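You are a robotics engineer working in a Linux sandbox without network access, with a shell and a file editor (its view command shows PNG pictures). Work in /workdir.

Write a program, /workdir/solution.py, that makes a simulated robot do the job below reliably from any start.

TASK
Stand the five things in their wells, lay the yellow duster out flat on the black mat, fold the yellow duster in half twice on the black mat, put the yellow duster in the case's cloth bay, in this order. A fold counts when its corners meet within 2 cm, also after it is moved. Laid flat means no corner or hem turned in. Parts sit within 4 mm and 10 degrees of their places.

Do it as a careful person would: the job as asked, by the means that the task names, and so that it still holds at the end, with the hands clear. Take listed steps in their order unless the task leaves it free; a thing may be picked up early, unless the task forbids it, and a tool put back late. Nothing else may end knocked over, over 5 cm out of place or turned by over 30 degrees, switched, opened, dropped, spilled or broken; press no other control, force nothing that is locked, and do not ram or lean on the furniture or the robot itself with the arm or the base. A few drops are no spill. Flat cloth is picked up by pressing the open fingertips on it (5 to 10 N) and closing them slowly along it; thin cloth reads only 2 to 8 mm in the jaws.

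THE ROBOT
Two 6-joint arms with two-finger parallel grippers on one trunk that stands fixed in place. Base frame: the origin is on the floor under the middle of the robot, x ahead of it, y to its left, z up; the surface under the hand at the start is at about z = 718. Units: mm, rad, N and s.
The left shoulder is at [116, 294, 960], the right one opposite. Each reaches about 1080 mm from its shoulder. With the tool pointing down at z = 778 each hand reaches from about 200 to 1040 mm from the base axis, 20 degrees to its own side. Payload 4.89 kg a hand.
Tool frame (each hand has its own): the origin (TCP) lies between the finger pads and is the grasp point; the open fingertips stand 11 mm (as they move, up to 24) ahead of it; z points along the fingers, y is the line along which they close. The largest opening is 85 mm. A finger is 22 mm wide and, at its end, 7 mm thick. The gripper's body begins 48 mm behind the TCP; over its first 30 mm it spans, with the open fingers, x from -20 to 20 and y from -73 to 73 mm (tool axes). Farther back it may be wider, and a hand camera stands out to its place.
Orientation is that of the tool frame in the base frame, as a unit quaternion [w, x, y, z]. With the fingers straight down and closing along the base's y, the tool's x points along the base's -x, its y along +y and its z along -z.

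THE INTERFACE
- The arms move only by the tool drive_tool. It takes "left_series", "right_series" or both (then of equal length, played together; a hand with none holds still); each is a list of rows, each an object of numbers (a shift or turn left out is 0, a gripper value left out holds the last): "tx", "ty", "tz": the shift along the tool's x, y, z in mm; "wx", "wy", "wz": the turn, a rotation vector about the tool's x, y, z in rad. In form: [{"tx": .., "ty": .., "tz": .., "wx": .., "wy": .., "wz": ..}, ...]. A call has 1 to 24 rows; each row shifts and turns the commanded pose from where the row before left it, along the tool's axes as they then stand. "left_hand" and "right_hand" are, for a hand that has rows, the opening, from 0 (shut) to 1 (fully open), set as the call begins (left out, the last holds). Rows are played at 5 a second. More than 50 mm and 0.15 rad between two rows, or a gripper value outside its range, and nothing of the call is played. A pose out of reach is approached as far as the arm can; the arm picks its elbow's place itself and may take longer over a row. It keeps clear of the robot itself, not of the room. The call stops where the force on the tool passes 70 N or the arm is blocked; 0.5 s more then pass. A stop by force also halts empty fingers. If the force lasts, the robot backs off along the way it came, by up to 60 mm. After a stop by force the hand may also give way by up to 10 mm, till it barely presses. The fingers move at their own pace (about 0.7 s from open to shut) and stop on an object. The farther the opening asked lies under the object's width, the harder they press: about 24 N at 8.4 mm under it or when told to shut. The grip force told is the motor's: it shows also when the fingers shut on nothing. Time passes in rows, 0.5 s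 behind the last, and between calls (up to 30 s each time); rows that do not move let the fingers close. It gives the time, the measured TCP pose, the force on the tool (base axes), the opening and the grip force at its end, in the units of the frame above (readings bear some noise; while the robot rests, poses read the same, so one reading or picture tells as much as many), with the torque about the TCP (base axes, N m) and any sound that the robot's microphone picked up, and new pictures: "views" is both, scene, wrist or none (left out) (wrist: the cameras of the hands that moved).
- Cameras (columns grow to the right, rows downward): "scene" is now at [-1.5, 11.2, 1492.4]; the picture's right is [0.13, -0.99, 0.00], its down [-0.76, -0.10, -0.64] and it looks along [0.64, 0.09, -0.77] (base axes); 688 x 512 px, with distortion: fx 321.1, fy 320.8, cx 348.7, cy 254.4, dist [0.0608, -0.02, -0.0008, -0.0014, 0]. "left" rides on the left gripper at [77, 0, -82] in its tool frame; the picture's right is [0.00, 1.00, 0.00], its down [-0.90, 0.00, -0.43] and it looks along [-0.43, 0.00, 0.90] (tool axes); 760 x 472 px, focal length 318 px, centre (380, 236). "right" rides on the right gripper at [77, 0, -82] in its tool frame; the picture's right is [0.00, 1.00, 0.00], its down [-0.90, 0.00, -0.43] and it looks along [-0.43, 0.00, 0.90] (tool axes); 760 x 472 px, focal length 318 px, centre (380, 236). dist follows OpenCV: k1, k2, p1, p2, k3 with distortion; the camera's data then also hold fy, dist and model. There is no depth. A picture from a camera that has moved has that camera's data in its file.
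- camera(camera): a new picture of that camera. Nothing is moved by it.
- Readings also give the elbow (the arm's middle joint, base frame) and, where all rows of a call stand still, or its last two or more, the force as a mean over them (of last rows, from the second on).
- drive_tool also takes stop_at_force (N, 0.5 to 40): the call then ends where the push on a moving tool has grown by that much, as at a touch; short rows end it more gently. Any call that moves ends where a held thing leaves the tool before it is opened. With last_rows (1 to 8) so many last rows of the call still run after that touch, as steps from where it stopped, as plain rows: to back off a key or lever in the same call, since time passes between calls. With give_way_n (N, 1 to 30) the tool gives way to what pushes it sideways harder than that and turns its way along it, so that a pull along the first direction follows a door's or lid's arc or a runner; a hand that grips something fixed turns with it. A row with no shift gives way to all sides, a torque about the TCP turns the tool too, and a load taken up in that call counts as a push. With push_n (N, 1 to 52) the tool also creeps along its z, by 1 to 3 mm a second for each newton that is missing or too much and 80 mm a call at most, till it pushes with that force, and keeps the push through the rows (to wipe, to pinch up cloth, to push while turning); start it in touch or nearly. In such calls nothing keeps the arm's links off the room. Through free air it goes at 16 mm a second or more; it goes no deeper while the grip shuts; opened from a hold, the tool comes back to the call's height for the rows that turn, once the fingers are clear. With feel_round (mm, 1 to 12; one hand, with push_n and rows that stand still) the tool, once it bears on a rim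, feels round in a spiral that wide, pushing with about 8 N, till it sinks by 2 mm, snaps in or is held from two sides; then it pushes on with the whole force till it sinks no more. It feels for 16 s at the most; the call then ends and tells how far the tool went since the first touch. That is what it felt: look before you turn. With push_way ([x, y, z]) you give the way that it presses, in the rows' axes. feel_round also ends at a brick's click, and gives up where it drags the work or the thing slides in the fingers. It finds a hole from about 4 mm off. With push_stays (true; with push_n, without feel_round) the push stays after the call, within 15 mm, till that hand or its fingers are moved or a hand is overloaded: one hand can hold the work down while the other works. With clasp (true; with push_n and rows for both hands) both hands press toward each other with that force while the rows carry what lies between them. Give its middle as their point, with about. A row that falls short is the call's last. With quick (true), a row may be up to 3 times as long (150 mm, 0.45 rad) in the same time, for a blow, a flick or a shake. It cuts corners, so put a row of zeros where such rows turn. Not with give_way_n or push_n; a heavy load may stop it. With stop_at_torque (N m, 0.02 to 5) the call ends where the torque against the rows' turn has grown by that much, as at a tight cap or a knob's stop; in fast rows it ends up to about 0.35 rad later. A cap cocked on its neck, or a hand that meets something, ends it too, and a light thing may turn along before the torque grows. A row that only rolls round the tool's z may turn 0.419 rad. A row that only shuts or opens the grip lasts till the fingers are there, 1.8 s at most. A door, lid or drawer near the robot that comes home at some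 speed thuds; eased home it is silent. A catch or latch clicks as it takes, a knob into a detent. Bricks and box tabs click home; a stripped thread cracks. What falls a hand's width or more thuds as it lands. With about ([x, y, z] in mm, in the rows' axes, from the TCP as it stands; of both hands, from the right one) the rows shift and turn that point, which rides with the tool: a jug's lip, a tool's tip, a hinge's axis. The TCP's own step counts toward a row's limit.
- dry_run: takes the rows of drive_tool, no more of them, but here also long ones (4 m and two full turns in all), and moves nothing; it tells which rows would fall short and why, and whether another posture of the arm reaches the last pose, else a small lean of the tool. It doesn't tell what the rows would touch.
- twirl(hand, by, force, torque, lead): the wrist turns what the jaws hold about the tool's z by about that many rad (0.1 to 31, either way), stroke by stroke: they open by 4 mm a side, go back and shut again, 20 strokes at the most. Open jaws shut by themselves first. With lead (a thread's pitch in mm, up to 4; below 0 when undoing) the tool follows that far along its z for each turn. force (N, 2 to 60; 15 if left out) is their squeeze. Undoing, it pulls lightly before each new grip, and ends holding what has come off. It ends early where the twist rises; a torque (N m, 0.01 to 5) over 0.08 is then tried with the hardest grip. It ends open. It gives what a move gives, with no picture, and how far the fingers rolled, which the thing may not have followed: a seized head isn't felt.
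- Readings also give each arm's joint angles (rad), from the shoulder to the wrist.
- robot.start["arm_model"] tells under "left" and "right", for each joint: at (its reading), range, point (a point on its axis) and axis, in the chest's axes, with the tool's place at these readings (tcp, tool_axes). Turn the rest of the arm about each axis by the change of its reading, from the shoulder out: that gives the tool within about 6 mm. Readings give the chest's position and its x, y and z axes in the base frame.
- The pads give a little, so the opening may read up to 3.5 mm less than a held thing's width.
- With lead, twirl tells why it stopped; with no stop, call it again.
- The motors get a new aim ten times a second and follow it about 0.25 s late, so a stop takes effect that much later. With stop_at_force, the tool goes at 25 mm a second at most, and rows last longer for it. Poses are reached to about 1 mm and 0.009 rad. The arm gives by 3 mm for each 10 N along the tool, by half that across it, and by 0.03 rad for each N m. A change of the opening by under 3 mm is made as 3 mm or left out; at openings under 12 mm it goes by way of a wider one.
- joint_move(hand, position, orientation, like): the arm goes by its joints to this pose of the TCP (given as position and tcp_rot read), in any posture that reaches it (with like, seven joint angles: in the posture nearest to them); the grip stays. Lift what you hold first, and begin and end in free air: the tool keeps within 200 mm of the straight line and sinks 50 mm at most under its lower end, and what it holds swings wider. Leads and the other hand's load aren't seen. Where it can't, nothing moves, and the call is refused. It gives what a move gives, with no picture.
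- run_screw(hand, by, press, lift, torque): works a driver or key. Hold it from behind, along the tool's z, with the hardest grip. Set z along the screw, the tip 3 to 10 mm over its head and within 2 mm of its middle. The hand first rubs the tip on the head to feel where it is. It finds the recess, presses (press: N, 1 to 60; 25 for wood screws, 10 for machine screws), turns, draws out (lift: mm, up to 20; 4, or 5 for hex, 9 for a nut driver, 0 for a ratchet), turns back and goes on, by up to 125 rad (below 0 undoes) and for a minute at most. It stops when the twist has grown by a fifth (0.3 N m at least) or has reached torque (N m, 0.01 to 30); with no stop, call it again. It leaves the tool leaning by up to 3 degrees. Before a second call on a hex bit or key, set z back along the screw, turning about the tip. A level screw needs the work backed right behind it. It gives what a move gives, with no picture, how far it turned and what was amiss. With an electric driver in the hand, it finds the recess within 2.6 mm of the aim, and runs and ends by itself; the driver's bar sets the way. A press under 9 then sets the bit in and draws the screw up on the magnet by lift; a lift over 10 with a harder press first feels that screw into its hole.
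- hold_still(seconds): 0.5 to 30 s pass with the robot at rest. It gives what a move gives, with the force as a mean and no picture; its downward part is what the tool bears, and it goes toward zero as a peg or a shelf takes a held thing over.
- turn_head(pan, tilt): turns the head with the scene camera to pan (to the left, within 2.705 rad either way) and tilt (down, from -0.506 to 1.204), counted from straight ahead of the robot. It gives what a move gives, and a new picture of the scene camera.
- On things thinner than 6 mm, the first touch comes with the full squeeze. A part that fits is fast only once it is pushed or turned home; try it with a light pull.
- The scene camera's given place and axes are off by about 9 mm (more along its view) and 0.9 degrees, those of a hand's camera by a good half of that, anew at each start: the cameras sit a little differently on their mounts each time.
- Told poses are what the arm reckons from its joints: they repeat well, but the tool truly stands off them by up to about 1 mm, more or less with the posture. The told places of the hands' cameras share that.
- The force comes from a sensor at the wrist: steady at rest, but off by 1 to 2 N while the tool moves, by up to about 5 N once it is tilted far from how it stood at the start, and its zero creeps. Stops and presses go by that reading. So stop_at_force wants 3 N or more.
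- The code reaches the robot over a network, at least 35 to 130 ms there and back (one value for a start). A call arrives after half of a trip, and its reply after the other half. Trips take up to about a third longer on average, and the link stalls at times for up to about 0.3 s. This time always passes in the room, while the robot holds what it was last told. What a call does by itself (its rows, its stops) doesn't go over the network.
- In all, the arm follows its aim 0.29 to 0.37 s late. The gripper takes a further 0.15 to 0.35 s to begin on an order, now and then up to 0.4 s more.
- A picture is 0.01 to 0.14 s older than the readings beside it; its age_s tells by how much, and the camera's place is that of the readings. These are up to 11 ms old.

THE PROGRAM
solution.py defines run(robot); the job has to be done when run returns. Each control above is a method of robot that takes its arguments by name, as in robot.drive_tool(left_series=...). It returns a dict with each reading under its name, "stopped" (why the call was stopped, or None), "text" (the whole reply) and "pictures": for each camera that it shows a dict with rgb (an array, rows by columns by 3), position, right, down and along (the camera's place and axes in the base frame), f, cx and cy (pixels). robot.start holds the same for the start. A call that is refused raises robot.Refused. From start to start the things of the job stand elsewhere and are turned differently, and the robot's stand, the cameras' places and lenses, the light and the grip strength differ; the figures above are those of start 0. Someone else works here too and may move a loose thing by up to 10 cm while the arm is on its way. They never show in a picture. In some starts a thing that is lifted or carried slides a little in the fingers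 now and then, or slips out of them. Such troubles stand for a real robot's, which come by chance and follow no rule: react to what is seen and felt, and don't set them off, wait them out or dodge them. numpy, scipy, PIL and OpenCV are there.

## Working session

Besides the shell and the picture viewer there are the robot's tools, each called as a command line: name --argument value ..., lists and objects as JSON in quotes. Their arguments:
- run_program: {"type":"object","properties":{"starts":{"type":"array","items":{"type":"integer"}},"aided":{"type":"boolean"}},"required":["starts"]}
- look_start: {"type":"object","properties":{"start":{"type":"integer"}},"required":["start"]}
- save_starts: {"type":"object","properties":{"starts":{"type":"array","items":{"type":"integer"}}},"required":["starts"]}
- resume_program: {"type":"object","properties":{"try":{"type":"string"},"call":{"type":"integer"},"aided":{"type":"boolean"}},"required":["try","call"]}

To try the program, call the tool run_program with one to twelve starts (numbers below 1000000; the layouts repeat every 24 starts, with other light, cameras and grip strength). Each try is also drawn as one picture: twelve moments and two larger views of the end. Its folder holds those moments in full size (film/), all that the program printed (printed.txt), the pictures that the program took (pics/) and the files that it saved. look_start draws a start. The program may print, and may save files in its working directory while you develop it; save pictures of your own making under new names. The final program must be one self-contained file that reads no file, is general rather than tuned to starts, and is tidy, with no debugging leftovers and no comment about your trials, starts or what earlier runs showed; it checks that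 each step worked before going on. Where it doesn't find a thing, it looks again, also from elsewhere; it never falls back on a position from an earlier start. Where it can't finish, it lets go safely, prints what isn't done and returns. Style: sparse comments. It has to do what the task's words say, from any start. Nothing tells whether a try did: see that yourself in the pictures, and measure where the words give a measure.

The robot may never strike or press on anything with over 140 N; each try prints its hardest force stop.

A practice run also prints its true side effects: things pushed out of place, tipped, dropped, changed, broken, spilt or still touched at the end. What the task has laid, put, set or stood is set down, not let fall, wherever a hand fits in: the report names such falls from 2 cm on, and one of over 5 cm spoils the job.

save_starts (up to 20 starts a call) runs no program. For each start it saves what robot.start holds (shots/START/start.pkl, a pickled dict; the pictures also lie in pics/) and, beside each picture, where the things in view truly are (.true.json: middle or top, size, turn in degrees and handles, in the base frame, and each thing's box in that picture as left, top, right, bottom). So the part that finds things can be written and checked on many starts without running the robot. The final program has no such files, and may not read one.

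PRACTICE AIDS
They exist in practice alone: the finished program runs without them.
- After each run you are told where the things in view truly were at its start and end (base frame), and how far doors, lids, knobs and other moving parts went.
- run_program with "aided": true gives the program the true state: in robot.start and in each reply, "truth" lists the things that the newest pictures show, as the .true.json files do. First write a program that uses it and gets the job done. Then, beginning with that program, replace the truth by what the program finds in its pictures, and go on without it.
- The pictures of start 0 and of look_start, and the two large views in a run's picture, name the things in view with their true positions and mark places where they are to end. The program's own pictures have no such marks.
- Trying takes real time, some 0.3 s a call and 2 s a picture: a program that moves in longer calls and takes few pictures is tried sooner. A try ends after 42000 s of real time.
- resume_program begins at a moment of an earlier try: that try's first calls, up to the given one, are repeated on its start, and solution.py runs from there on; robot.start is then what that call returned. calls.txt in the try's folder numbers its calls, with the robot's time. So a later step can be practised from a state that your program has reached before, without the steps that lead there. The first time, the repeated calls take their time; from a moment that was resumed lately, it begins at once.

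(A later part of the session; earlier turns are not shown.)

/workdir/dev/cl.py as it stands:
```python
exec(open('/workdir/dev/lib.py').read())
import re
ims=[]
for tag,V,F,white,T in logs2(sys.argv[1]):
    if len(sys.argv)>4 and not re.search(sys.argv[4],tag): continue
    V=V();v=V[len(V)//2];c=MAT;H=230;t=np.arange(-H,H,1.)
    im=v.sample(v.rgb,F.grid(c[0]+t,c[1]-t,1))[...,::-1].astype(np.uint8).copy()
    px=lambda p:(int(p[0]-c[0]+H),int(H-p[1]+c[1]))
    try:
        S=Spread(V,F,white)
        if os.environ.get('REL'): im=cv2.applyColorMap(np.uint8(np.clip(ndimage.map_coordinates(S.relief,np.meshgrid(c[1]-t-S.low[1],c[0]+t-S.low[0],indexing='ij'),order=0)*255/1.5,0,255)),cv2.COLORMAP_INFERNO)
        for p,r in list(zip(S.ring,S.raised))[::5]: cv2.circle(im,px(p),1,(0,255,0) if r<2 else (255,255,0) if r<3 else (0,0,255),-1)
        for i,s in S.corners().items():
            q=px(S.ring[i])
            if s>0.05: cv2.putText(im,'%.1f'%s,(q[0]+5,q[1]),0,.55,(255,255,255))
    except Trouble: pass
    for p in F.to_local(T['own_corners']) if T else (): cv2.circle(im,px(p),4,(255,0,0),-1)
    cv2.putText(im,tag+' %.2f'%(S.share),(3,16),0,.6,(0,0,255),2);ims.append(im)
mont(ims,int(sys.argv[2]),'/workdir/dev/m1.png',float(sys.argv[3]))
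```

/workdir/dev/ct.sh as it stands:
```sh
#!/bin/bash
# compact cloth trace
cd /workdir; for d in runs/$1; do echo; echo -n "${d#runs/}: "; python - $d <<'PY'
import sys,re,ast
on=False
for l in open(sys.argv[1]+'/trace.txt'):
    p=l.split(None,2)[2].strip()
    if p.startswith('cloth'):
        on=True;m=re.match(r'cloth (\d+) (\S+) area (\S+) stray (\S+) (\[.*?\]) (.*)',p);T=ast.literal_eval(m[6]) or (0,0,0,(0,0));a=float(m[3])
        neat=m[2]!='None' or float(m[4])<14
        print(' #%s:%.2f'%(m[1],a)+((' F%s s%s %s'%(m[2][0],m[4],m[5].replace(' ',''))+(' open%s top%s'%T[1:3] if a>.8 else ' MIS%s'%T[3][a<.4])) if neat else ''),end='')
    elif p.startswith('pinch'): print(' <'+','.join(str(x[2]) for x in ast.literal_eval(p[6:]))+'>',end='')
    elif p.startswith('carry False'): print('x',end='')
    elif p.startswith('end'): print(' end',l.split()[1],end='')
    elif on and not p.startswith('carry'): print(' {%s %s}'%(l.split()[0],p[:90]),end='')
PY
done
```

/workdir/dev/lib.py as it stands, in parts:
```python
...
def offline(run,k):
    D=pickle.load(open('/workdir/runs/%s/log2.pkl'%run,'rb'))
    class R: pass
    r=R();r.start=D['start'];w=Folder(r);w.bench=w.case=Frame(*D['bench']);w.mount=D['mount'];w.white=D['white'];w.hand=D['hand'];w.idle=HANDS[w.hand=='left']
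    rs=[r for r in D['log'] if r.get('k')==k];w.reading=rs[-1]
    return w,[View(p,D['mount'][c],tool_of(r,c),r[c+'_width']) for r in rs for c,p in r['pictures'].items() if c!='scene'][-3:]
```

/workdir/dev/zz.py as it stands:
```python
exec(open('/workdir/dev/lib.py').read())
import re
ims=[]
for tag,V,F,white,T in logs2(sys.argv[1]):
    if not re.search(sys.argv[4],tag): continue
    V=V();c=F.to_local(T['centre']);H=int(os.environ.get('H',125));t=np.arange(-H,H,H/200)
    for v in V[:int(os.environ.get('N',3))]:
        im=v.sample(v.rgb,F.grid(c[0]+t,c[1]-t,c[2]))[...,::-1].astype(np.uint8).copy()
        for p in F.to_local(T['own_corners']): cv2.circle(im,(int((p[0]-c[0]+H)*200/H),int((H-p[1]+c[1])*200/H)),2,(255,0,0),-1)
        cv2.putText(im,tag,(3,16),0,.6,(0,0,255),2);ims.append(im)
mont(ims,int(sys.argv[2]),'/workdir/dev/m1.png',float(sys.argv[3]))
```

run_program --starts '[100,101,102,103,104,105,106,107,110,117,118,119]' --aided true

```text
start 100: the program ran to its end; ended at 0 s after 0 calls; force stops 0; side effects: none; picture: runs/027_start100/film.png
truly, at the start (base frame, mm): brass slide middle [885.0, 351.0, 760.0], turned -29.0 degrees; fret paste tin middle [1073.0, 366.0, 758.0], turned 80.0 degrees; pocket tuner middle [745.0, 300.0, 765.0], turned -163.0 degrees; gloss cleaner bottle middle [1024.0, 271.0, 784.0], turned -139.0 degrees; string oil bottle middle [942.0, 285.0, 776.0], turned -109.0 degrees; yellow duster middle [510.0, 85.0, 750.0], its own corners [[417.0, 64.0, 731.0], [510.0, 69.0, 731.0], [616.0, 48.0, 731.0], [456.0, 26.0, 731.0]], 27% lying open; black mat top [459.0, 91.0, 730.0], turned 5.0 degrees; case's cloth bay top [825.0, 92.0, 747.0], turned -175.0 degrees; coiled lead middle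 [490.0, -298.0, 1290.0], turned -175.0 degrees; coiled lead middle [410.0, -406.0, 1140.0], turned -85.0 degrees
truly, at the end (base frame, mm): brass slide middle [885.0, 351.0, 760.0], turned -29.0 degrees; fret paste tin middle [1073.0, 366.0, 758.0], turned 80.0 degrees; pocket tuner middle [745.0, 300.0, 765.0], turned -163.0 degrees; gloss cleaner bottle middle [1024.0, 271.0, 784.0], turned -139.0 degrees; string oil bottle middle [942.0, 285.0, 776.0], turned -109.0 degrees; yellow duster middle [510.0, 85.0, 750.0], its own corners [[417.0, 64.0, 731.0], [510.0, 69.0, 731.0], [616.0, 48.0, 731.0], [456.0, 26.0, 731.0]], 27% lying open; black mat top [459.0, 91.0, 730.0], turned 5.0 degrees; case's cloth bay top [825.0, 92.0, 747.0], turned -175.0 degrees; coiled lead middle [490.0, -298.0, 1290.0], turned -175.0 degrees; coiled lead middle [410.0, -406.0, 1140.0], turned -85.0 degrees
PACK there is no free way for the right hand
           ~~~~~~~~~~~~~~~^^
  File "solution.py", line 1646, in fold_and_stow
    spread = self.find_cloth(target)
  File "solution.py", line 1487, in find_cloth
    for target in (first, self.bench.to_local(self.case.origin), MAT, MAT + [0, 200, 0], np.array([0, -170, 0])):
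                                              ^^^^^^^^^^^^^^^^
AttributeError: 'NoneType' object has no attribute 'origin'

start 101: the program ran to its end; ended at 724 s after 298 calls; force stops 0; side effects: none; picture: runs/027_start101/film.png
truly, at the start (base frame, mm): brass slide middle [828.0, 479.0, 742.0], turned 26.0 degrees; fret paste tin middle [807.0, 389.0, 744.0], turned 176.0 degrees; pocket tuner middle [641.0, 182.0, 747.0], turned -132.0 degrees; gloss cleaner bottle middle [675.0, 233.0, 766.0], turned -123.0 degrees; string oil bottle middle [623.0, 127.0, 758.0], turned -153.0 degrees; yellow duster middle [626.0, -118.0, 731.0], its own corners [[565.0, -161.0, 713.0], [635.0, -106.0, 713.0], [752.0, -70.0, 713.0], [596.0, -171.0, 724.0]], 27% lying open; black mat top [556.0, -129.0, 712.0], turned 47.0 degrees; case's cloth bay top [831.0, 114.0, 729.0], turned -133.0 degrees; care case job board middle [836.0, 204.0, 718.0], turned -133.0 degrees; care case middle [879.0, 165.0, 740.0], turned -133.0 degrees; hand microphone middle [794.0, 614.0, 766.0], turned 50.0 degrees; coiled lead middle [837.0, -401.0, 1272.0], turned -133.0 degrees; coiled lead middle [848.0, -534.0, 1122.0], turned -43.0 degrees
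truly, at the end (base frame, mm): brass slide middle [922.0, 227.0, 766.0], turned 68.0 degrees; fret paste tin middle [971.0, 279.0, 756.0], turned 166.0 degrees; pocket tuner middle [900.0, 302.0, 759.0], turned -133.0 degrees; gloss cleaner bottle middle [1027.0, 227.0, 778.0], turned -162.0 degrees; string oil bottle middle [980.0, 176.0, 770.0], turned -82.0 degrees; yellow duster middle [829.0, 120.0, 733.0], its own corners [[725.0, 124.0, 730.0], [725.0, 115.0, 730.0], [723.0, 116.0, 738.0], [732.0, 112.0, 748.0]], 25% lying open; black mat top [556.0, -129.0, 712.0], turned 47.0 degrees; case's cloth bay top [831.0, 114.0, 729.0], turned -133.0 degrees; care case middle [879.0, 165.0, 740.0], turned -133.0 degrees; care case job board middle [836.0, 204.0, 718.0], turned -133.0 degrees; coiled lead middle [848.0, -534.0, 1122.0], turned -43.0 degrees; coiled lead middle [837.0, -401.0, 1272.0], turned -133.0 degrees
truly, parts that move: cassette winder crank turns from 0 (shut) to 360 (open) degrees: -0 at the start, -0 to -0 on the way, -0 at the end
DONE

start 102: the program ran to its end; ended at 1662 s after 665 calls; force stops 0; side effects: none; picture: runs/027_start102/film.png
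truly, at the start (base frame, mm): brass slide middle [748.0, 344.0, 771.0], turned 105.0 degrees; fret paste tin middle [751.0, 439.0, 761.0], turned -124.0 degrees; pocket tuner middle [972.0, 607.0, 752.0], turned 58.0 degrees; gloss cleaner bottle middle [616.0, 314.0, 783.0], turned 50.0 degrees; string oil bottle middle [837.0, 454.0, 775.0], turned 14.0 degrees; yellow duster middle [569.0, 52.0, 747.0], its own corners [[507.0, -15.0, 729.0], [573.0, 61.0, 741.0], [674.0, 140.0, 729.0], [564.0, -18.0, 730.0]], 29% lying open; black mat top [590.0, 17.0, 729.0], turned 44.0 degrees; case's cloth bay top [874.0, 249.0, 746.0], turned -136.0 degrees; coiled lead middle [865.0, -399.0, 1139.0], turned -46.0 degrees; coiled lead middle [860.0, -265.0, 1289.0], turned -136.0 degrees
truly, at the end (base frame, mm): brass slide middle [969.0, 359.0, 783.0], turned 155.0 degrees; fret paste tin middle [1020.0, 409.0, 773.0], turned -114.0 degrees; pocket tuner middle [951.0, 435.0, 776.0], turned 44.0 degrees; gloss cleaner bottle middle [1075.0, 356.0, 795.0], turned 50.0 degrees; string oil bottle middle [1025.0, 306.0, 787.0], turned 2.0 degrees; yellow duster middle [873.0, 255.0, 750.0], its own corners [[765.0, 257.0, 750.0], [770.0, 253.0, 758.0], [769.0, 262.0, 747.0], [772.0, 256.0, 749.0]], 25% lying open; black mat top [590.0, 17.0, 729.0], turned 44.0 degrees; case's cloth bay top [874.0, 249.0, 746.0], turned -136.0 degrees; care case middle [924.0, 298.0, 757.0], turned -136.0 degrees; care case job board middle [883.0, 340.0, 735.0], turned -136.0 degrees; coiled lead middle [865.0, -399.0, 1139.0], turned -46.0 degrees
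truly, parts that move: cassette winder crank turns from 0 (shut) to 360 (open) degrees: -0 at the start, -0 to -0 on the way, -0 at the end
Looking again: the tuner was missed.
solution.py:1693: RuntimeWarning: invalid value encountered in arccos
  trace(w,'find',lambda r,v,n,*a:R.say('found',n,round(r[0],2),*(r0(w.bench.to_local(r[1].middle)),'tilt',r0(np.degrees(np.arccos(r[1].axes[2,2]))),'err',err(r[1]),r[1].sunk) if r[1] else ()))
solution.py:1666: RuntimeWarning: invalid value encountered in cast
  def r0(v): return np.round(np.asarray(v,float)).astype(int).tolist()
DONE

start 103: the program ran to its end; ended at 2608 s after 1009 calls; force stops 0; side effects: none; picture: runs/027_start103/film.png
truly, at the start (base frame, mm): brass slide middle [944.0, 596.0, 754.0], turned -49.0 degrees; fret paste tin middle [898.0, 520.0, 756.0], turned -7.0 degrees; pocket tuner middle [983.0, 537.0, 747.0], turned -78.0 degrees; gloss cleaner bottle middle [744.0, 409.0, 779.0], turned 110.0 degrees; string oil bottle middle [711.0, 250.0, 770.0], turned -127.0 degrees; yellow duster middle [624.0, 10.0, 742.0], its own corners [[560.0, -54.0, 725.0], [627.0, 29.0, 725.0], [729.0, 54.0, 725.0], [630.0, -83.0, 726.0]], 29% lying open; black mat top [593.0, -24.0, 724.0], turned 45.0 degrees; case's cloth bay top [876.0, 209.0, 741.0], turned -135.0 degrees; coiled lead middle [863.0, -305.0, 1285.0], turned -135.0 degrees; coiled lead middle [869.0, -439.0, 1135.0], turned -45.0 degrees; plectrum middle [703.0, 846.0, 764.0], turned -97.0 degrees; pick dish middle [716.0, 856.0, 769.0], turned 45.0 degrees
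truly, at the end (base frame, mm): fret paste tin middle [1021.0, 369.0, 768.0], turned -13.0 degrees; gloss cleaner bottle middle [1077.0, 315.0, 791.0], turned 91.0 degrees; string oil bottle middle [1026.0, 267.0, 782.0], turned -86.0 degrees; yellow duster middle [621.0, 22.0, 731.0], its own corners [[565.0, 114.0, 729.0], [527.0, 60.0, 741.0], [518.0, 49.0, 731.0], [519.0, 48.0, 729.0]], 28% lying open; black mat top [593.0, -24.0, 724.0], turned 45.0 degrees; case's cloth bay top [876.0, 209.0, 741.0], turned -135.0 degrees; care case job board middle [885.0, 300.0, 730.0], turned -135.0 degrees; care case middle [926.0, 258.0, 752.0], turned -135.0 degrees
truly, parts that move: cassette winder crank turns from 0 (shut) to 360 (open) degrees: -0 at the start, -0 to -0 on the way, -0 at the end
Traceback (most recent call last):
  File "solution.py", line 1726, in run
    trace_cloth(w);w.fold_and_stow();print('DONE')
                   ~~~~~~~~~~~~~~~^^
  File "solution.py", line 1660, in fold_and_stow
    raise Trouble("the duster won't lie flat" if made < 0 else "the duster won't stay folded")
<run_path>.Trouble: the duster won't stay folded

start 104: the program ran to its end; ended at 2734 s after 1037 calls; force stops 0; side effects: none; picture: runs/027_start104/film.png
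truly, at the start (base frame, mm): brass slide middle [949.0, 611.0, 753.0], turned 122.0 degrees; fret paste tin middle [777.0, 438.0, 755.0], turned -136.0 degrees; pocket tuner middle [854.0, 463.0, 758.0], turned 30.0 degrees; gloss cleaner bottle middle [931.0, 508.0, 777.0], turned 37.0 degrees; string oil bottle middle [657.0, 271.0, 769.0], turned -177.0 degrees; yellow duster middle [682.0, 3.0, 741.0], its own corners [[608.0, -55.0, 724.0], [688.0, 4.0, 727.0], [812.0, 63.0, 724.0], [662.0, -65.0, 724.0]], 30% lying open; black mat top [650.0, -22.0, 723.0], turned 50.0 degrees; case's cloth bay top [912.0, 234.0, 740.0], turned -130.0 degrees; plectrum middle [686.0, 853.0, 763.0], turned -92.0 degrees; pick dish middle [697.0, 865.0, 768.0], turned 50.0 degrees
truly, at the end (base frame, mm): brass slide middle [997.0, 352.0, 777.0], turned 62.0 degrees; fret paste tin middle [1043.0, 406.0, 767.0], turned -136.0 degrees; yellow duster middle [678.0, -5.0, 733.0], its own corners [[653.0, 2.0, 728.0], [775.0, 160.0, 725.0], [680.0, -1.0, 738.0], [586.0, -189.0, 724.0]], 51% lying open; black mat top [650.0, -22.0, 723.0], turned 50.0 degrees; case's cloth bay top [912.0, 234.0, 740.0], turned -130.0 degrees; care case job board middle [913.0, 325.0, 729.0], turned -130.0 degrees; care case middle [958.0, 287.0, 751.0], turned -130.0 degrees
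truly, parts that move: cassette winder crank turns from 0 (shut) to 360 (open) degrees: -0 at the start, -0 to -0 on the way, -0 at the end
Looking again: the oil slipped from the fingers.
Traceback (most recent call last):
  File "solution.py", line 1726, in run
    trace_cloth(w);w.fold_and_stow();print('DONE')
                   ~~~~~~~~~~~~~~~^^
  File "solution.py", line 1660, in fold_and_stow
    raise Trouble("the duster won't lie flat" if made < 0 else "the duster won't stay folded")
<run_path>.Trouble: the duster won't lie flat

start 105: the program ran to its end; ended at 1520 s after 610 calls; force stops 0; side effects: none; picture: runs/027_start105/film.png
truly, at the start (base frame, mm): brass slide middle [736.0, 505.0, 756.0], turned -48.0 degrees; fret paste tin middle [958.0, 671.0, 734.0], turned 134.0 degrees; pocket tuner middle [695.0, 440.0, 749.0], turned -158.0 degrees; gloss cleaner bottle middle [593.0, 404.0, 757.0], turned 106.0 degrees; string oil bottle middle [811.0, 482.0, 760.0], turned 139.0 degrees; yellow duster middle [654.0, 95.0, 732.0], its own corners [[581.0, 72.0, 715.0], [646.0, 124.0, 719.0], [777.0, 127.0, 715.0], [638.0, 14.0, 716.0]], 32% lying open; black mat top [595.0, 69.0, 714.0], turned 48.0 degrees; case's cloth bay top [864.0, 318.0, 731.0], turned -132.0 degrees; coiled lead middle [881.0, -196.0, 1274.0], turned -132.0 degrees
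truly, at the end (base frame, mm): brass slide middle [952.0, 434.0, 768.0], turned -68.0 degrees; fret paste tin middle [1000.0, 486.0, 758.0], turned 113.0 degrees; pocket tuner middle [930.0, 508.0, 761.0], turned -132.0 degrees; gloss cleaner bottle middle [1058.0, 436.0, 781.0], turned 95.0 degrees; string oil bottle middle [1012.0, 384.0, 772.0], turned 179.0 degrees; yellow duster middle [862.0, 326.0, 735.0], its own corners [[757.0, 320.0, 742.0], [759.0, 330.0, 732.0], [756.0, 322.0, 733.0], [759.0, 318.0, 741.0]], 26% lying open; black mat top [595.0, 69.0, 714.0], turned 48.0 degrees; case's cloth bay top [864.0, 318.0, 731.0], turned -132.0 degrees; care case middle [911.0, 370.0, 742.0], turned -132.0 degrees; care case job board middle [868.0, 409.0, 720.0], turned -132.0 degrees
truly, parts that move: cassette winder crank turns from 0 (shut) to 360 (open) degrees: -0 at the start, -0 to -0 on the way, -0 at the end
Looking again: something has been moved.
DONE

start 106: the program ran to its end; ended at 1319 s after 520 calls; force stops 0; side effects: none; picture: runs/027_start106/film.png
truly, at the start (base frame, mm): brass slide middle [834.0, 573.0, 735.0], turned 44.0 degrees; fret paste tin middle [882.0, 501.0, 755.0], turned 38.0 degrees; pocket tuner middle [697.0, 338.0, 758.0], turned 93.0 degrees; gloss cleaner bottle middle [796.0, 436.0, 777.0], turned 2.0 degrees; string oil bottle middle [789.0, 506.0, 757.0], turned 136.0 degrees; yellow duster middle [594.0, -8.0, 739.0], its own corners [[532.0, -71.0, 724.0], [583.0, 14.0, 724.0], [712.0, 58.0, 724.0], [588.0, -93.0, 724.0]], 28% lying open; black mat top [599.0, 9.0, 723.0], turned 44.0 degrees; case's cloth bay top [883.0, 241.0, 740.0], turned -136.0 degrees; coiled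 lead middle [868.0, -273.0, 1283.0], turned -136.0 degrees
truly, at the end (base frame, mm): brass slide middle [978.0, 351.0, 777.0], turned 140.0 degrees; fret paste tin middle [1028.0, 401.0, 767.0], turned 138.0 degrees; pocket tuner middle [960.0, 426.0, 770.0], turned 45.0 degrees; gloss cleaner bottle middle [1083.0, 347.0, 789.0], turned -8.0 degrees; string oil bottle middle [1033.0, 297.0, 781.0], turned 128.0 degrees; yellow duster middle [883.0, 243.0, 744.0], its own corners [[780.0, 238.0, 753.0], [778.0, 239.0, 747.0], [776.0, 242.0, 744.0], [780.0, 246.0, 741.0]], 26% lying open; black mat top [599.0, 9.0, 723.0], turned 44.0 degrees; case's cloth bay top [883.0, 241.0, 740.0], turned -136.0 degrees; care case middle [933.0, 290.0, 751.0], turned -136.0 degrees; care case job board middle [893.0, 331.0, 729.0], turned -136.0 degrees; coiled lead middle [874.0, -407.0, 1133.0], turned -46.0 degrees
truly, parts that move: cassette winder crank turns from 0 (shut) to 360 (open) degrees: -0 at the start, -0 to -0 on the way, -0 at the end
solution.py:1693: RuntimeWarning: invalid value encountered in arccos
  trace(w,'find',lambda r,v,n,*a:R.say('found',n,round(r[0],2),*(r0(w.bench.to_local(r[1].middle)),'tilt',r0(np.degrees(np.arccos(r[1].axes[2,2]))),'err',err(r[1]),r[1].sunk) if r[1] else ()))
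solution.py:1666: RuntimeWarning: invalid value encountered in cast
  def r0(v): return np.round(np.asarray(v,float)).astype(int).tolist()
DONE

start 107: the program ran to its end; ended at 575 s after 261 calls; force stops 0; side effects: care duster on the floor; picture: runs/027_start107/film.png
truly, at the start (base frame, mm): brass slide middle [749.0, 698.0, 759.0], turned 139.0 degrees; fret paste tin middle [741.0, 602.0, 761.0], turned -162.0 degrees; pocket tuner middle [574.0, 479.0, 764.0], turned -37.0 degrees; gloss cleaner bottle middle [692.0, 657.0, 772.0], turned -143.0 degrees; string oil bottle middle [813.0, 781.0, 755.0], turned 9.0 degrees; yellow duster middle [584.0, 224.0, 746.0], its own corners [[509.0, 204.0, 730.0], [591.0, 231.0, 735.0], [735.0, 244.0, 730.0], [543.0, 126.0, 730.0]], 32% lying open; black mat top [519.0, 198.0, 729.0], turned 42.0 degrees; case's cloth bay top [812.0, 418.0, 746.0], turned -138.0 degrees; coiled lead middle [777.0, -95.0, 1289.0], turned -138.0 degrees; coiled lead middle [777.0, -229.0, 1139.0], turned -48.0 degrees
truly, at the end (base frame, mm): brass slide middle [912.0, 523.0, 783.0], turned 117.0 degrees; fret paste tin middle [965.0, 572.0, 773.0], turned 126.0 degrees; pocket tuner middle [897.0, 600.0, 776.0], turned -138.0 degrees; gloss cleaner bottle middle [1018.0, 515.0, 796.0], turned -163.0 degrees; string oil bottle middle [966.0, 469.0, 787.0], turned -167.0 degrees; yellow duster middle [300.0, 356.0, 18.0], its own corners [[469.0, 400.0, 14.0], [403.0, 399.0, 18.0], [180.0, 213.0, 38.0], [246.0, 266.0, 12.0]], 34% lying open; black mat top [519.0, 198.0, 729.0], turned 42.0 degrees; case's cloth bay top [813.0, 418.0, 746.0], turned -138.0 degrees; care case job board middle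 [826.0, 508.0, 735.0], turned -138.0 degrees; care case middle [865.0, 465.0, 757.0], turned -138.0 degrees; hand microphone middle [817.0, 920.0, 784.0], turned 46.0 degrees; coiled lead middle [777.0, -229.0, 1139.0], turned -48.0 degrees
truly, parts that move: cassette winder crank turns from 0 (shut) to 360 (open) degrees: -0 at the start, -0 to -0 on the way, -0 at the end
Traceback (most recent call last):
  File "solution.py", line 1726, in run
    trace_cloth(w);w.fold_and_stow();print('DONE')
                   ~~~~~~~~~~~~~~~^^
  File "solution.py", line 1646, in fold_and_stow
    spread = self.find_cloth(target)
  File "solution.py", line 1491, in find_cloth
    raise Trouble("the duster is not to be seen")
<run_path>.Trouble: the duster is not to be seen

start 110: the program ran to its end; ended at 585 s after 269 calls; force stops 0; side effects: none; picture: runs/027_start110/film.png
truly, at the start (base frame, mm): brass slide middle [685.0, 492.0, 758.0], turned 50.0 degrees; fret paste tin middle [902.0, 676.0, 754.0], turned -24.0 degrees; pocket tuner middle [708.0, 426.0, 763.0], turned -50.0 degrees; gloss cleaner bottle middle [602.0, 275.0, 747.0], turned -42.0 degrees; string oil bottle middle [596.0, 395.0, 762.0], turned -109.0 degrees; yellow duster middle [556.0, 22.0, 746.0], its own corners [[504.0, -52.0, 729.0], [566.0, -3.0, 741.0], [670.0, 103.0, 729.0], [574.0, -70.0, 729.0]], 30% lying open; black mat top [593.0, 56.0, 728.0], turned 48.0 degrees; case's cloth bay top [862.0, 305.0, 745.0], turned -132.0 degrees; coiled lead middle [894.0, -343.0, 1138.0], turned -42.0 degrees; coiled lead middle [880.0, -209.0, 1288.0], turned -132.0 degrees
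truly, at the end (base frame, mm): brass slide middle [950.0, 421.0, 782.0], turned 89.0 degrees; fret paste tin middle [997.0, 474.0, 772.0], turned -73.0 degrees; pocket tuner middle [927.0, 495.0, 775.0], turned 48.0 degrees; gloss cleaner bottle middle [1056.0, 423.0, 795.0], turned 19.0 degrees; string oil bottle middle [1009.0, 372.0, 786.0], turned -120.0 degrees; yellow duster middle [861.0, 311.0, 749.0], its own corners [[755.0, 305.0, 749.0], [755.0, 301.0, 751.0], [757.0, 310.0, 746.0], [758.0, 304.0, 748.0]], 26% lying open; black mat top [593.0, 56.0, 728.0], turned 48.0 degrees; case's cloth bay top [862.0, 305.0, 745.0], turned -132.0 degrees; care case middle [909.0, 357.0, 756.0], turned -132.0 degrees; care case job board middle [865.0, 396.0, 734.0], turned -132.0 degrees
truly, parts that move: cassette winder crank turns from 0 (shut) to 360 (open) degrees: -0 at the start, -0 to -0 on the way, -0 at the end
Looking again: the tuner was missed.
DONE

start 117: the program ran to its end; ended at 585 s after 255 calls; force stops 0; side effects: none; picture: runs/027_start117/film.png
truly, at the start (base frame, mm): brass slide middle [898.0, 610.0, 756.0], turned -149.0 degrees; fret paste tin middle [603.0, 427.0, 741.0], turned -18.0 degrees; pocket tuner middle [954.0, 676.0, 735.0], turned 29.0 degrees; gloss cleaner bottle middle [793.0, 587.0, 768.0], turned -112.0 degrees; string oil bottle middle [742.0, 537.0, 760.0], turned 43.0 degrees; yellow duster middle [609.0, 66.0, 730.0], its own corners [[575.0, -16.0, 714.0], [602.0, 87.0, 714.0], [706.0, 147.0, 714.0], [647.0, -24.0, 714.0]], 30% lying open; black mat top [605.0, 84.0, 714.0], turned 50.0 degrees; case's cloth bay top [864.0, 343.0, 731.0], turned -130.0 degrees; coiled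 lead middle [922.0, -302.0, 1124.0], turned -40.0 degrees; coiled lead middle [903.0, -169.0, 1274.0], turned -130.0 degrees
truly, at the end (base frame, mm): brass slide middle [948.0, 463.0, 768.0], turned -95.0 degrees; fret paste tin middle [993.0, 517.0, 758.0], turned -123.0 degrees; pocket tuner middle [922.0, 535.0, 761.0], turned -130.0 degrees; gloss cleaner bottle middle [1054.0, 469.0, 780.0], turned -132.0 degrees; string oil bottle middle [1009.0, 415.0, 772.0], turned 24.0 degrees; yellow duster middle [862.0, 350.0, 734.0], its own corners [[755.0, 339.0, 734.0], [755.0, 338.0, 736.0], [757.0, 346.0, 731.0], [757.0, 339.0, 732.0]], 25% lying open; black mat top [605.0, 84.0, 714.0], turned 50.0 degrees; case's cloth bay top [864.0, 343.0, 731.0], turned -130.0 degrees; care case middle [909.0, 397.0, 742.0], turned -130.0 degrees; care case job board middle [864.0, 434.0, 720.0], turned -130.0 degrees
truly, parts that move: cassette winder crank turns from 0 (shut) to 360 (open) degrees: -0 at the start, -0 to -0 on the way, -0 at the end
DONE

start 118: the program ran to its end; ended at 2651 s after 1020 calls; force stops 0; side effects: none; picture: runs/027_start118/film.png
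truly, at the start (base frame, mm): brass slide middle [817.0, 674.0, 758.0], turned 73.0 degrees; fret paste tin middle [695.0, 428.0, 760.0], turned 113.0 degrees; pocket tuner middle [922.0, 660.0, 763.0], turned 13.0 degrees; gloss cleaner bottle middle [778.0, 503.0, 783.0], turned 126.0 degrees; string oil bottle middle [822.0, 705.0, 743.0], turned 55.0 degrees; yellow duster middle [580.0, 124.0, 747.0], its own corners [[522.0, 68.0, 729.0], [581.0, 135.0, 731.0], [696.0, 190.0, 729.0], [562.0, 54.0, 729.0]], 29% lying open; black mat top [595.0, 128.0, 728.0], turned 45.0 degrees; case's cloth bay top [876.0, 363.0, 745.0], turned -135.0 degrees; coiled lead middle [867.0, -151.0, 1288.0], turned -135.0 degrees; coiled lead middle [874.0, -285.0, 1138.0], turned -45.0 degrees
truly, at the end (base frame, mm): gloss cleaner bottle middle [1076.0, 471.0, 795.0], turned 127.0 degrees; string oil bottle middle [1027.0, 421.0, 786.0], turned -107.0 degrees; yellow duster middle [595.0, 133.0, 730.0], its own corners [[373.0, 133.0, 731.0], [589.0, 350.0, 734.0], [817.0, 133.0, 729.0], [603.0, -30.0, 729.0]], 99% lying open; black mat top [595.0, 128.0, 728.0], turned 45.0 degrees; case's cloth bay top [876.0, 363.0, 745.0], turned -135.0 degrees; care case job board middle [884.0, 453.0, 734.0], turned -135.0 degrees; care case middle [925.0, 412.0, 756.0], turned -135.0 degrees
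truly, parts that move: cassette winder crank turns from 0 (shut) to 360 (open) degrees: -0 at the start, -0 to -0 on the way, -0 at the end
Traceback (most recent call last):
  File "solution.py", line 1726, in run
    trace_cloth(w);w.fold_and_stow();print('DONE')
                   ~~~~~~~~~~~~~~~^^
  File "solution.py", line 1660, in fold_and_stow
    raise Trouble("the duster won't lie flat" if made < 0 else "the duster won't stay folded")
<run_path>.Trouble: the duster won't lie flat

start 119: the program ran to its end; ended at 4175 s after 1713 calls; force stops 0; side effects: none; picture: runs/027_start119/film.png
truly, at the start (base frame, mm): brass slide middle [865.0, 809.0, 743.0], turned -103.0 degrees; fret paste tin middle [773.0, 630.0, 745.0], turned -133.0 degrees; pocket tuner middle [662.0, 612.0, 744.0], turned -35.0 degrees; gloss cleaner bottle middle [748.0, 551.0, 768.0], turned 166.0 degrees; string oil bottle middle [618.0, 515.0, 759.0], turned 108.0 degrees; yellow duster middle [649.0, 183.0, 731.0], its own corners [[601.0, 102.0, 714.0], [660.0, 188.0, 716.0], [744.0, 272.0, 714.0], [647.0, 107.0, 718.0]], 28% lying open; black mat top [592.0, 158.0, 714.0], turned 51.0 degrees; case's cloth bay top [847.0, 421.0, 730.0], turned -129.0 degrees; coiled lead middle [892.0, -91.0, 1274.0], turned -129.0 degrees; coiled lead middle [914.0, -223.0, 1124.0], turned -39.0 degrees
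truly, at the end (base frame, mm): string oil bottle middle [1053.0, 672.0, 728.0], turned 14.0 degrees; yellow duster middle [618.0, 143.0, 717.0], its own corners [[462.0, 61.0, 722.0], [668.0, 294.0, 717.0], [668.0, 309.0, 714.0], [470.0, 67.0, 718.0]], 48% lying open; black mat top [592.0, 158.0, 714.0], turned 51.0 degrees; care case job board middle [845.0, 512.0, 719.0], turned -129.0 degrees; care case middle [891.0, 475.0, 741.0], turned -129.0 degrees
truly, parts that move: cassette winder crank turns from 0 (shut) to 360 (open) degrees: -0 at the start, -0 to -0 on the way, -0 at the end
Looking again: the case is not to be seen.
Looking again: something has been moved.
Looking again: the case is not to be seen.
Looking again: something has been moved.
Looking again: the case is not to be seen.
Looking again: something has been moved.
PACK not in its well: cleaner, oil, tuner, tin, slide
Traceback (most recent call last):
  File "solution.py", line 1726, in run
    trace_cloth(w);w.fold_and_stow();print('DONE')
                   ~~~~~~~~~~~~~~~^^
  File "solution.py", line 1660, in fold_and_stow
    raise Trouble("the duster won't lie flat" if made < 0 else "the duster won't stay folded")
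<run_path>.Trouble: the duster won't lie flat
```

```bash
cd /workdir
dev/ct.sh '027_*' | sed -E 's/ F(.) s([0-9]+)\.[0-9] / F\1 s\2/g' | fold -w 4000
```

```text
027_start100:  end t0/3
027_start101:  #1:0.27 <2.4> #2:0.46 <2.4> #3:0.44 <2.4,2.4> #4:0.87 FN s13[305,280,320,272] open0.87 top20 <2.4,2.4> #5:1.00 FN s9[313,314,316,316] open0.98 top26 <2.4,2.4> #6:1.00 FN s9[308,315,319,316] open1.0 top20 <2.4,2.4> #7:1.00 F0 s5[313,313,320,314] open1.0 top11 <2.4,2.4> #8:0.51 F1 s4[320,157,318,160] MIS16.9 <4.1,3.2> #9:0.26 F2 s5[164,163,159,157] MIS24.5 <4.1> #10:0.26 F2 s5[162,161,157,159] MIS22.7 end t724/1310
027_start102:  #1:0.30 <2.0> #2:0.41 <2.3> #3:0.57 <2.3,2.3> #4:0.97 FN s12[301,319,317,305] open0.96 top25 <2.3,2.3> #5:1.00 F0 s5[315,314,314,315] open0.99 top11 <2.6,2.6> #6:0.51 F1 s4[320,159,317,158] MIS7.3 <4.3,4.0> #7:0.30 <3.6,3.3>x #8:0.29 <0.0>x #9:0.29 <2.3> #10:0.38 <2.3> #11:0.31 <2.3,2.6> #12:0.98 F0 s6[311,306,315,309] open0.96 top16 <2.3,2.3> #13:0.51 F1 s5[318,158,319,160] MIS11.2 <3.6,3.6> #14:0.27 FN s13[169,165,162,157] MIS21.3 <2.3> #15:0.31 <2.3> #16:0.54 <2.3> #17:0.51 <2.3,2.3> #18:0.57 <2.3,2.3> #19:0.85 <2.6,2.6> #20:0.99 F0 s6[314,312,311,315] open0.97 top15 <2.6,2.6> #21:0.51 F1 s4[319,157,317,158] MIS5.7 <2.3,3.6> #22:0.31 <2.6> #23:0.46 <2.3,2.3> #24:0.85 FN s13[233,308,318,313] open0.84 top24 <2.3,2.3> #25:0.99 F0 s4[315,314,312,309] open0.98 top14 <2.6,2.3> #26:0.52 F1 s4[320,158,318,160] MIS8.3 <4.0,3.6> #27:0.26 F2 s4[161,159,165,161] MIS11.4 <5.0> #28:0.26 F2 s3[162,159,162,159] MIS14.2 end t1662/3179
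027_start103:  #1:0.29 <2.4> #2:0.51 <4.0,2.4>x #3:0.53 <2.0,2.0> #4:0.96 FN s13[302,313,316,302] open0.94 top30 <2.4,2.0> #5:1.00 F0 s6[315,315,315,314] open1.0 top11 <2.4,2.4> #6:0.51 F1 s3[320,158,318,159] MIS6.2 <4.4,3.5> #7:0.29 <4.0,3.3>x #8:0.29 <2.0> #9:0.26 <2.4> #10:0.41 <2.4,2.4> #11:0.97 F0 s5[309,313,313,304] open0.97 top15 <2.4,2.4> #12:0.51 F1 s6[318,157,315,157] MIS20.6 <4.8,5.5> #13:0.27 FN s13[166,173,157,157] MIS22.4 <9.9>x #14:0.27 <2.4> #15:0.44 <3.3>x #16:0.44 <2.4> #17:0.54 <2.4,2.0> #18:0.76 <2.4,2.4> #19:0.99 F0 s6[311,311,315,312] open0.99 top16 <2.4,2.4> #20:0.51 F1 s4[319,160,318,157] MIS4.1 <3.5,4.4> #21:0.28 <2.0> #22:0.26 <2.4> #23:0.41 <2.0,2.9>x #24:0.41 <2.4> #25:0.47 <2.4,2.4> #26:0.80 <2.4,2.9> #27:0.77 FN s9[280,268,321,241] MIS217.4 <2.4,4.8> #28:0.85 FN s12[264,314,278,309] open0.84 top31 <2.4,2.4> #29:0.99 F0 s5[310,316,314,313] open0.98 top16 <2.4,2.9> #30:0.51 F1 s6[321,158,317,158] MIS7.3 <4.0,4.8> #31:0.35 <2.4> #32:0.39 <2.0> #33:0.45 <2.4,2.4> #34:0.57 FN s8[161,302,220,303] MIS217.2 <2.0,2.4> #35:0.99 F0 s4[313,309,314,312] open0.98 top12 <2.4,2.4> #36:0.51 F1 s5[319,156,319,158] MIS6.3 <2.4,4.8> #37:0.31 <1.5> #38:0.46 <2.4,4.0>x #39:0.45 <3.3>x #40:0.44 <2.9> #41:0.36 <2.4> #42:0.46 <2.0,1.5> #43:0.67 <2.4,2.4> #44:0.97 F0 s6[319,305,300,316] open0.95 top15 <2.9,2.9> #45:0.52 F1 s4[323,159,316,159] MIS16.3 <4.0,3.5> end t2608/4867
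027_start104:  #1:0.31 <2.0> #2:0.65 <2.3,0.0>x #3:0.68 <2.3,2.3> #4:1.00 <2.3,2.3> #5:1.00 <2.3,2.3> #6:1.00 F0 s4[312,316,316,314] open1.0 top14 <2.9,2.3> #7:0.52 F1 s2[320,159,318,158] MIS4.6 <2.9,4.3> #8:0.33 <2.3> #9:0.50 <2.3,2.3> #10:0.96 <2.3,2.3> #11:1.00 <2.3,2.3> #12:1.00 FN s9[317,318,311,313] open1.0 top14 <2.3,2.3> #13:0.99 F0 s8[316,309,316,312] open0.98 top18 <2.3,3.5> #14:0.51 F1 s3[322,158,317,158] MIS12.2 <4.3,4.9> #15:0.28 <5.5>x #16:0.28 <2.3> #17:0.28 <3.5>x #18:0.28 <0.0>x #19:0.28 <0.0>x #20:0.28 <3.2> #21:0.27 <11.9>x #22:0.27 <2.9>x #23:0.27 <1.7> #24:0.35 <2.3> #25:0.54 <2.3,2.3> #26:0.99 FN s11[314,315,313,310] open1.0 top17 <2.3,2.3> #27:0.99 F0 s8[311,314,314,310] open0.97 top16 <2.9,2.9> #28:0.51 F1 s3[319,157,317,157] MIS21.9 <6.7,4.9> #29:0.27 FN s12[166,167,164,156] MIS32.0 <4.3>x #30:0.26 <2.3> #31:0.41 <2.3,2.3> #32:0.94 <2.3,2.3> #33:0.99 F0 s8[317,310,310,312] open0.99 top17 <2.9,2.9> #34:0.51 F1 s10[319,155,318,161] MIS23.3 <11.9,6.1>x #35:0.46 <2.3,2.3> #36:0.86 FN s9[267,303,285,309] open0.84 top23 <2.3,2.3> #37:0.92 FN s8[311,299,313,284] open0.92 top18 <2.3,2.3> #38:0.94 FN s7[297,302,300,316] open0.93 top19 <3.2,2.3> #39:0.94 FN s7[295,305,302,312] open0.93 top19 <2.3,2.3> #40:0.98 F0 s6[316,306,312,312] open0.98 top18 <3.2,4.9> #41:0.51 F1 s4[323,157,316,159] MIS18.5 <4.9,2.9> #42:0.33 <3.5>x #43:0.31 <2.3> #44:0.46 <2.3> #45:0.45 <2.3> end t2734/4728
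027_start105:  #1:0.34 <2.4> #2:0.59 <2.4,2.4> #3:0.57 <2.4,2.0> #4:0.97 FN s9[317,323,310,291] open0.96 top16 <2.4,2.9> #5:1.01 F0 s6[318,314,313,315] open1.0 top12 <2.4,2.4> #6:0.52 F1 s5[323,160,320,161] MIS6.6 <4.4,4.8> #7:0.27 F2 s6[164,164,166,164] MIS19.4 <0.0>x #8:0.27 F2 s9[168,166,164,158] MIS18.4 <1.5> #9:0.27 <2.9>x #10:0.31 #11:0.26 FN s11[158,166,171,152] MIS37.1 <2.0> #12:0.36 <2.4> #13:0.48 FN s11[148,311,164,305] MIS48.1 <2.0,2.4> #14:0.98 FN s11[308,306,314,318] open0.96 top16 <2.0,2.0> #15:0.97 <2.4,2.9> #16:1.00 <2.4,2.9> #17:0.99 <2.4,2.4> #18:0.99 <2.4,2.4> #19:0.99 <2.4,2.4> #20:0.99 <2.4,2.4> #21:0.99 <2.4,2.4> #22:1.00 <2.4,2.0> #23:1.00 F0 s6[316,316,310,314] open0.99 top13 <2.4,2.4> #24:0.52 F1 s6[322,159,320,161] MIS8.1 <7.7,3.5> #25:0.27 F2 s7[165,164,164,162] MIS18.5 <2.9> #26:0.27 F2 s4[163,164,162,157] MIS15.0 end t1520/2702
027_start106:  #1:0.29 <2.3> #2:0.50 <2.3,2.3> #3:0.98 FN s9[308,317,315,306] open0.98 top15 <2.3,2.3> #4:1.01 F0 s2[317,317,314,314] open0.99 top8 <2.9,2.9> #5:0.52 F1 s2[320,159,319,160] MIS4.6 <2.9,5.7> #6:0.32 <2.3> #7:0.47 <2.3,2.1> #8:0.97 F0 s8[303,312,317,307] open0.96 top15 <5.7,2.9> #9:0.51 F1 s6[320,157,320,158] MIS10.0 <3.9,3.6> #10:0.29 <0.0>x #11:0.29 <2.3> #12:0.40 <2.3,2.3> #13:0.98 <2.3,2.9> #14:0.99 F0 s6[312,312,318,312] open0.98 top11 <2.9,5.2> #15:0.51 F1 s4[318,159,317,158] MIS11.6 <2.3,3.1> #16:0.34 <2.3> #17:0.41 <2.3,2.3> #18:1.00 F0 s7[316,315,316,309] open0.99 top14 <2.9,2.3> #19:0.52 F1 s4[319,160,320,159] MIS6.3 <4.7,4.4> #20:0.27 F2 s5[165,164,161,156] MIS20.0 <4.7> #21:0.26 F2 s5[159,162,160,156] MIS14.4 end t1319/2557
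027_start107:  #1:0.32 <2.3,2.3> #2:0.54 <2.3,2.3> #3:0.99 F0 s3[313,315,313,309] open0.99 top10 <2.3,2.3> {210 SHORT left hand out of reach, approached as far as the arm can: row 5 (row 5: the arm woul} {211 SHORT left hand out of reach, approached as far as the arm can: row 2 (row 2: the arm woul} {212 SHORT left hand out of reach, approached as far as the arm can: row 2 (row 2: the arm woul} {224 TROUBLE in see_cloth the duster is not to be seen} {232 TROUBLE in see_cloth the duster is not to be seen} {242 TROUBLE in see_cloth the duster is not to be seen} {253 TROUBLE in see_cloth the duster is not to be seen} {261 TROUBLE in see_cloth the duster is not to be seen} end t574/837
027_start110:  #1:0.30 <2.3> #2:0.61 <2.3,2.3> #3:0.99 F0 s7[320,316,305,311] open0.98 top17 <2.7,2.7> #4:0.52 F1 s4[320,160,318,161] MIS6.0 <5.7,6.5> #5:0.27 F2 s4[165,162,163,158] MIS11.1 <4.9> #6:0.26 F2 s3[164,160,163,158] MIS10.5 end t585/1018
027_start117:  #1:0.31 <2.4> #2:0.67 <2.4,2.4> #3:1.01 F0 s2[316,318,315,314] open1.0 top10 <2.9,2.9> #4:0.52 F1 s3[319,161,320,161] MIS3.5 <4.8,5.1> #5:0.27 F2 s2[164,161,164,162] MIS11.7 <4.8> #6:0.26 F2 s2[162,159,162,160] MIS9.6 end t585/1034
027_start118:  #1:0.30 <2.4> #2:0.49 <2.4,2.4> #3:0.79 <2.4,2.9> #4:1.00 F0 s3[317,317,316,307] open1.0 top10 <3.1,2.9> #5:0.52 F1 s3[322,161,320,159] MIS6.0 <5.3,3.6> #6:0.28 <3.1>x #7:0.27 <3.6>x #8:0.27 F2 s10[160,161,163,164] MIS43.5 <2.4> #9:0.47 FN s8[144,304,155,317] MIS197.0 <2.9,2.4>x #10:0.46 <2.4,2.4> #11:1.00 F0 s3[311,315,317,311] open0.98 top11 <2.9,2.9> #12:0.52 F1 s3[322,158,317,159] MIS12.8 <4.3,5.3> #13:0.28 <1.9> #14:0.34 <2.4> #15:0.43 <2.9>x #16:0.43 <2.4> #17:0.74 <10.3,2.4> #18:0.80 FN s5[274,309,240,310] open0.79 top22 <2.4,2.4> #19:0.86 <2.4,2.4> #20:0.98 <2.4,2.4> #21:0.99 <2.4,2.4>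 #22:0.99 <2.4,2.4> #23:0.99 <3.1,2.4> #24:0.99 <2.4,2.4> #25:0.99 <2.4,2.4> #26:0.99 <2.4,2.4> #27:0.99 <2.4,2.4> #28:0.99 <2.4,3.1> #29:1.00 <2.4,2.4> #30:0.99 <2.4,2.4> #31:0.99 <2.4,2.4> #32:0.99 <2.4,2.4> #33:0.99 <2.4,2.4> #34:0.99 <2.4,2.4> #35:0.99 <2.4,2.4> #36:0.99 <2.4,2.4> #37:1.00 <2.4,2.4> #38:1.00 <2.4,2.4> #39:0.99 <2.4,3.6> #40:0.99 <2.4,2.4> #41:1.00 <2.4,2.4> #42:0.99 <2.4,2.4> #43:0.99 <2.4,2.4> #44:0.99 <2.4,2.4> #45:0.99 <2.4,2.4> end t2651/4707
027_start119:  #1:0.29 <2.1> #2:0.44 <2.4> #3:0.47 <2.4,0.0>x #4:0.45 <2.4> #5:0.48 <2.4,2.4> #6:0.58 <2.4,2.4> #7:1.00 F0 s5[314,314,315,314] open0.98 top11 <2.7,2.7> #8:0.53 F1 s10[327,161,322,160] MIS19.3 <5.1,3.9> #9:0.35 <4.8>x #10:0.34 <2.4> #11:0.41 <2.4,2.4> #12:0.47 <3.9,3.3>x #13:0.46 <3.3,2.4> #14:0.48 <2.7,2.7>x #15:0.46 <2.7,2.7> #16:0.44 <2.7,3.6>x #17:0.43 <2.4> #18:0.39 <2.4,2.4> #19:0.52 <2.4,2.7>x #20:0.53 <2.4,2.4> #21:0.97 F0 s8[312,312,305,306] open0.95 top16 <2.7,2.7> #22:0.51 F1 s5[322,160,315,158] MIS14.5 <8.1,4.8>x #23:0.47 FN s11[301,159,289,154] MIS17.2 <11.1,3.9>x #24:0.47 FN s6[298,150,315,156] MIS14.7 <2.4,3.3> #25:0.40 <2.7>x #26:0.40 <2.4,2.4> #27:0.72 <2.4,2.4> #28:0.80 FN s7[293,303,226,313] MIS274.1 <2.4,2.4> #29:0.89 <2.4,2.4> #30:0.92 <2.4,2.4> #31:0.91 <2.4,2.4> #32:0.95 <2.4,2.4> #33:0.90 FN s11[294,298,293,307] open0.88 top22 <2.4,2.4> #34:0.97 F0 s7[319,308,298,314] open0.95 top30 <2.4,2.7> #35:0.52 F1 s6[321,157,317,164] MIS27.8 <2.7,3.3> #36:0.37 <9.3>x #37:0.36 <2.7>x #38:0.36 <7.5> #39:0.35 <3.3>x #40:0.34 <6.0>x #41:0.34 <4.5> #42:0.61 <2.4,2.4> #43:0.92 <2.4,2.4> #44:0.99 F0 s4[316,313,313,307] open0.99 top16 <4.5,2.7> #45:0.52 FN s11[327,160,320,159] MIS23.1 <2.4,3.3>x end t4175/6116
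```

```bash
cd /workdir && grep SHORT runs/027_start107/trace.txt | head -1; python dev/cl.py '027_*' 8 0.5 '_118:(2[0-3]|6|13)$|_105:(1[5-7]|7)$|_104:(4|5|8|15|29|42|38)$|_102:(7|14|22)$|_103:(7|13|21|31|37)$|_106:(6|10|16)$|_119:(9|36)$|_101:[59]$'
```

```text
210 t474/738    SHORT left hand out of reach, approached as far as the arm can: row 5 (row 5: the arm would meet the other arm; short by 6.0 mm and 0.0 rad)
```

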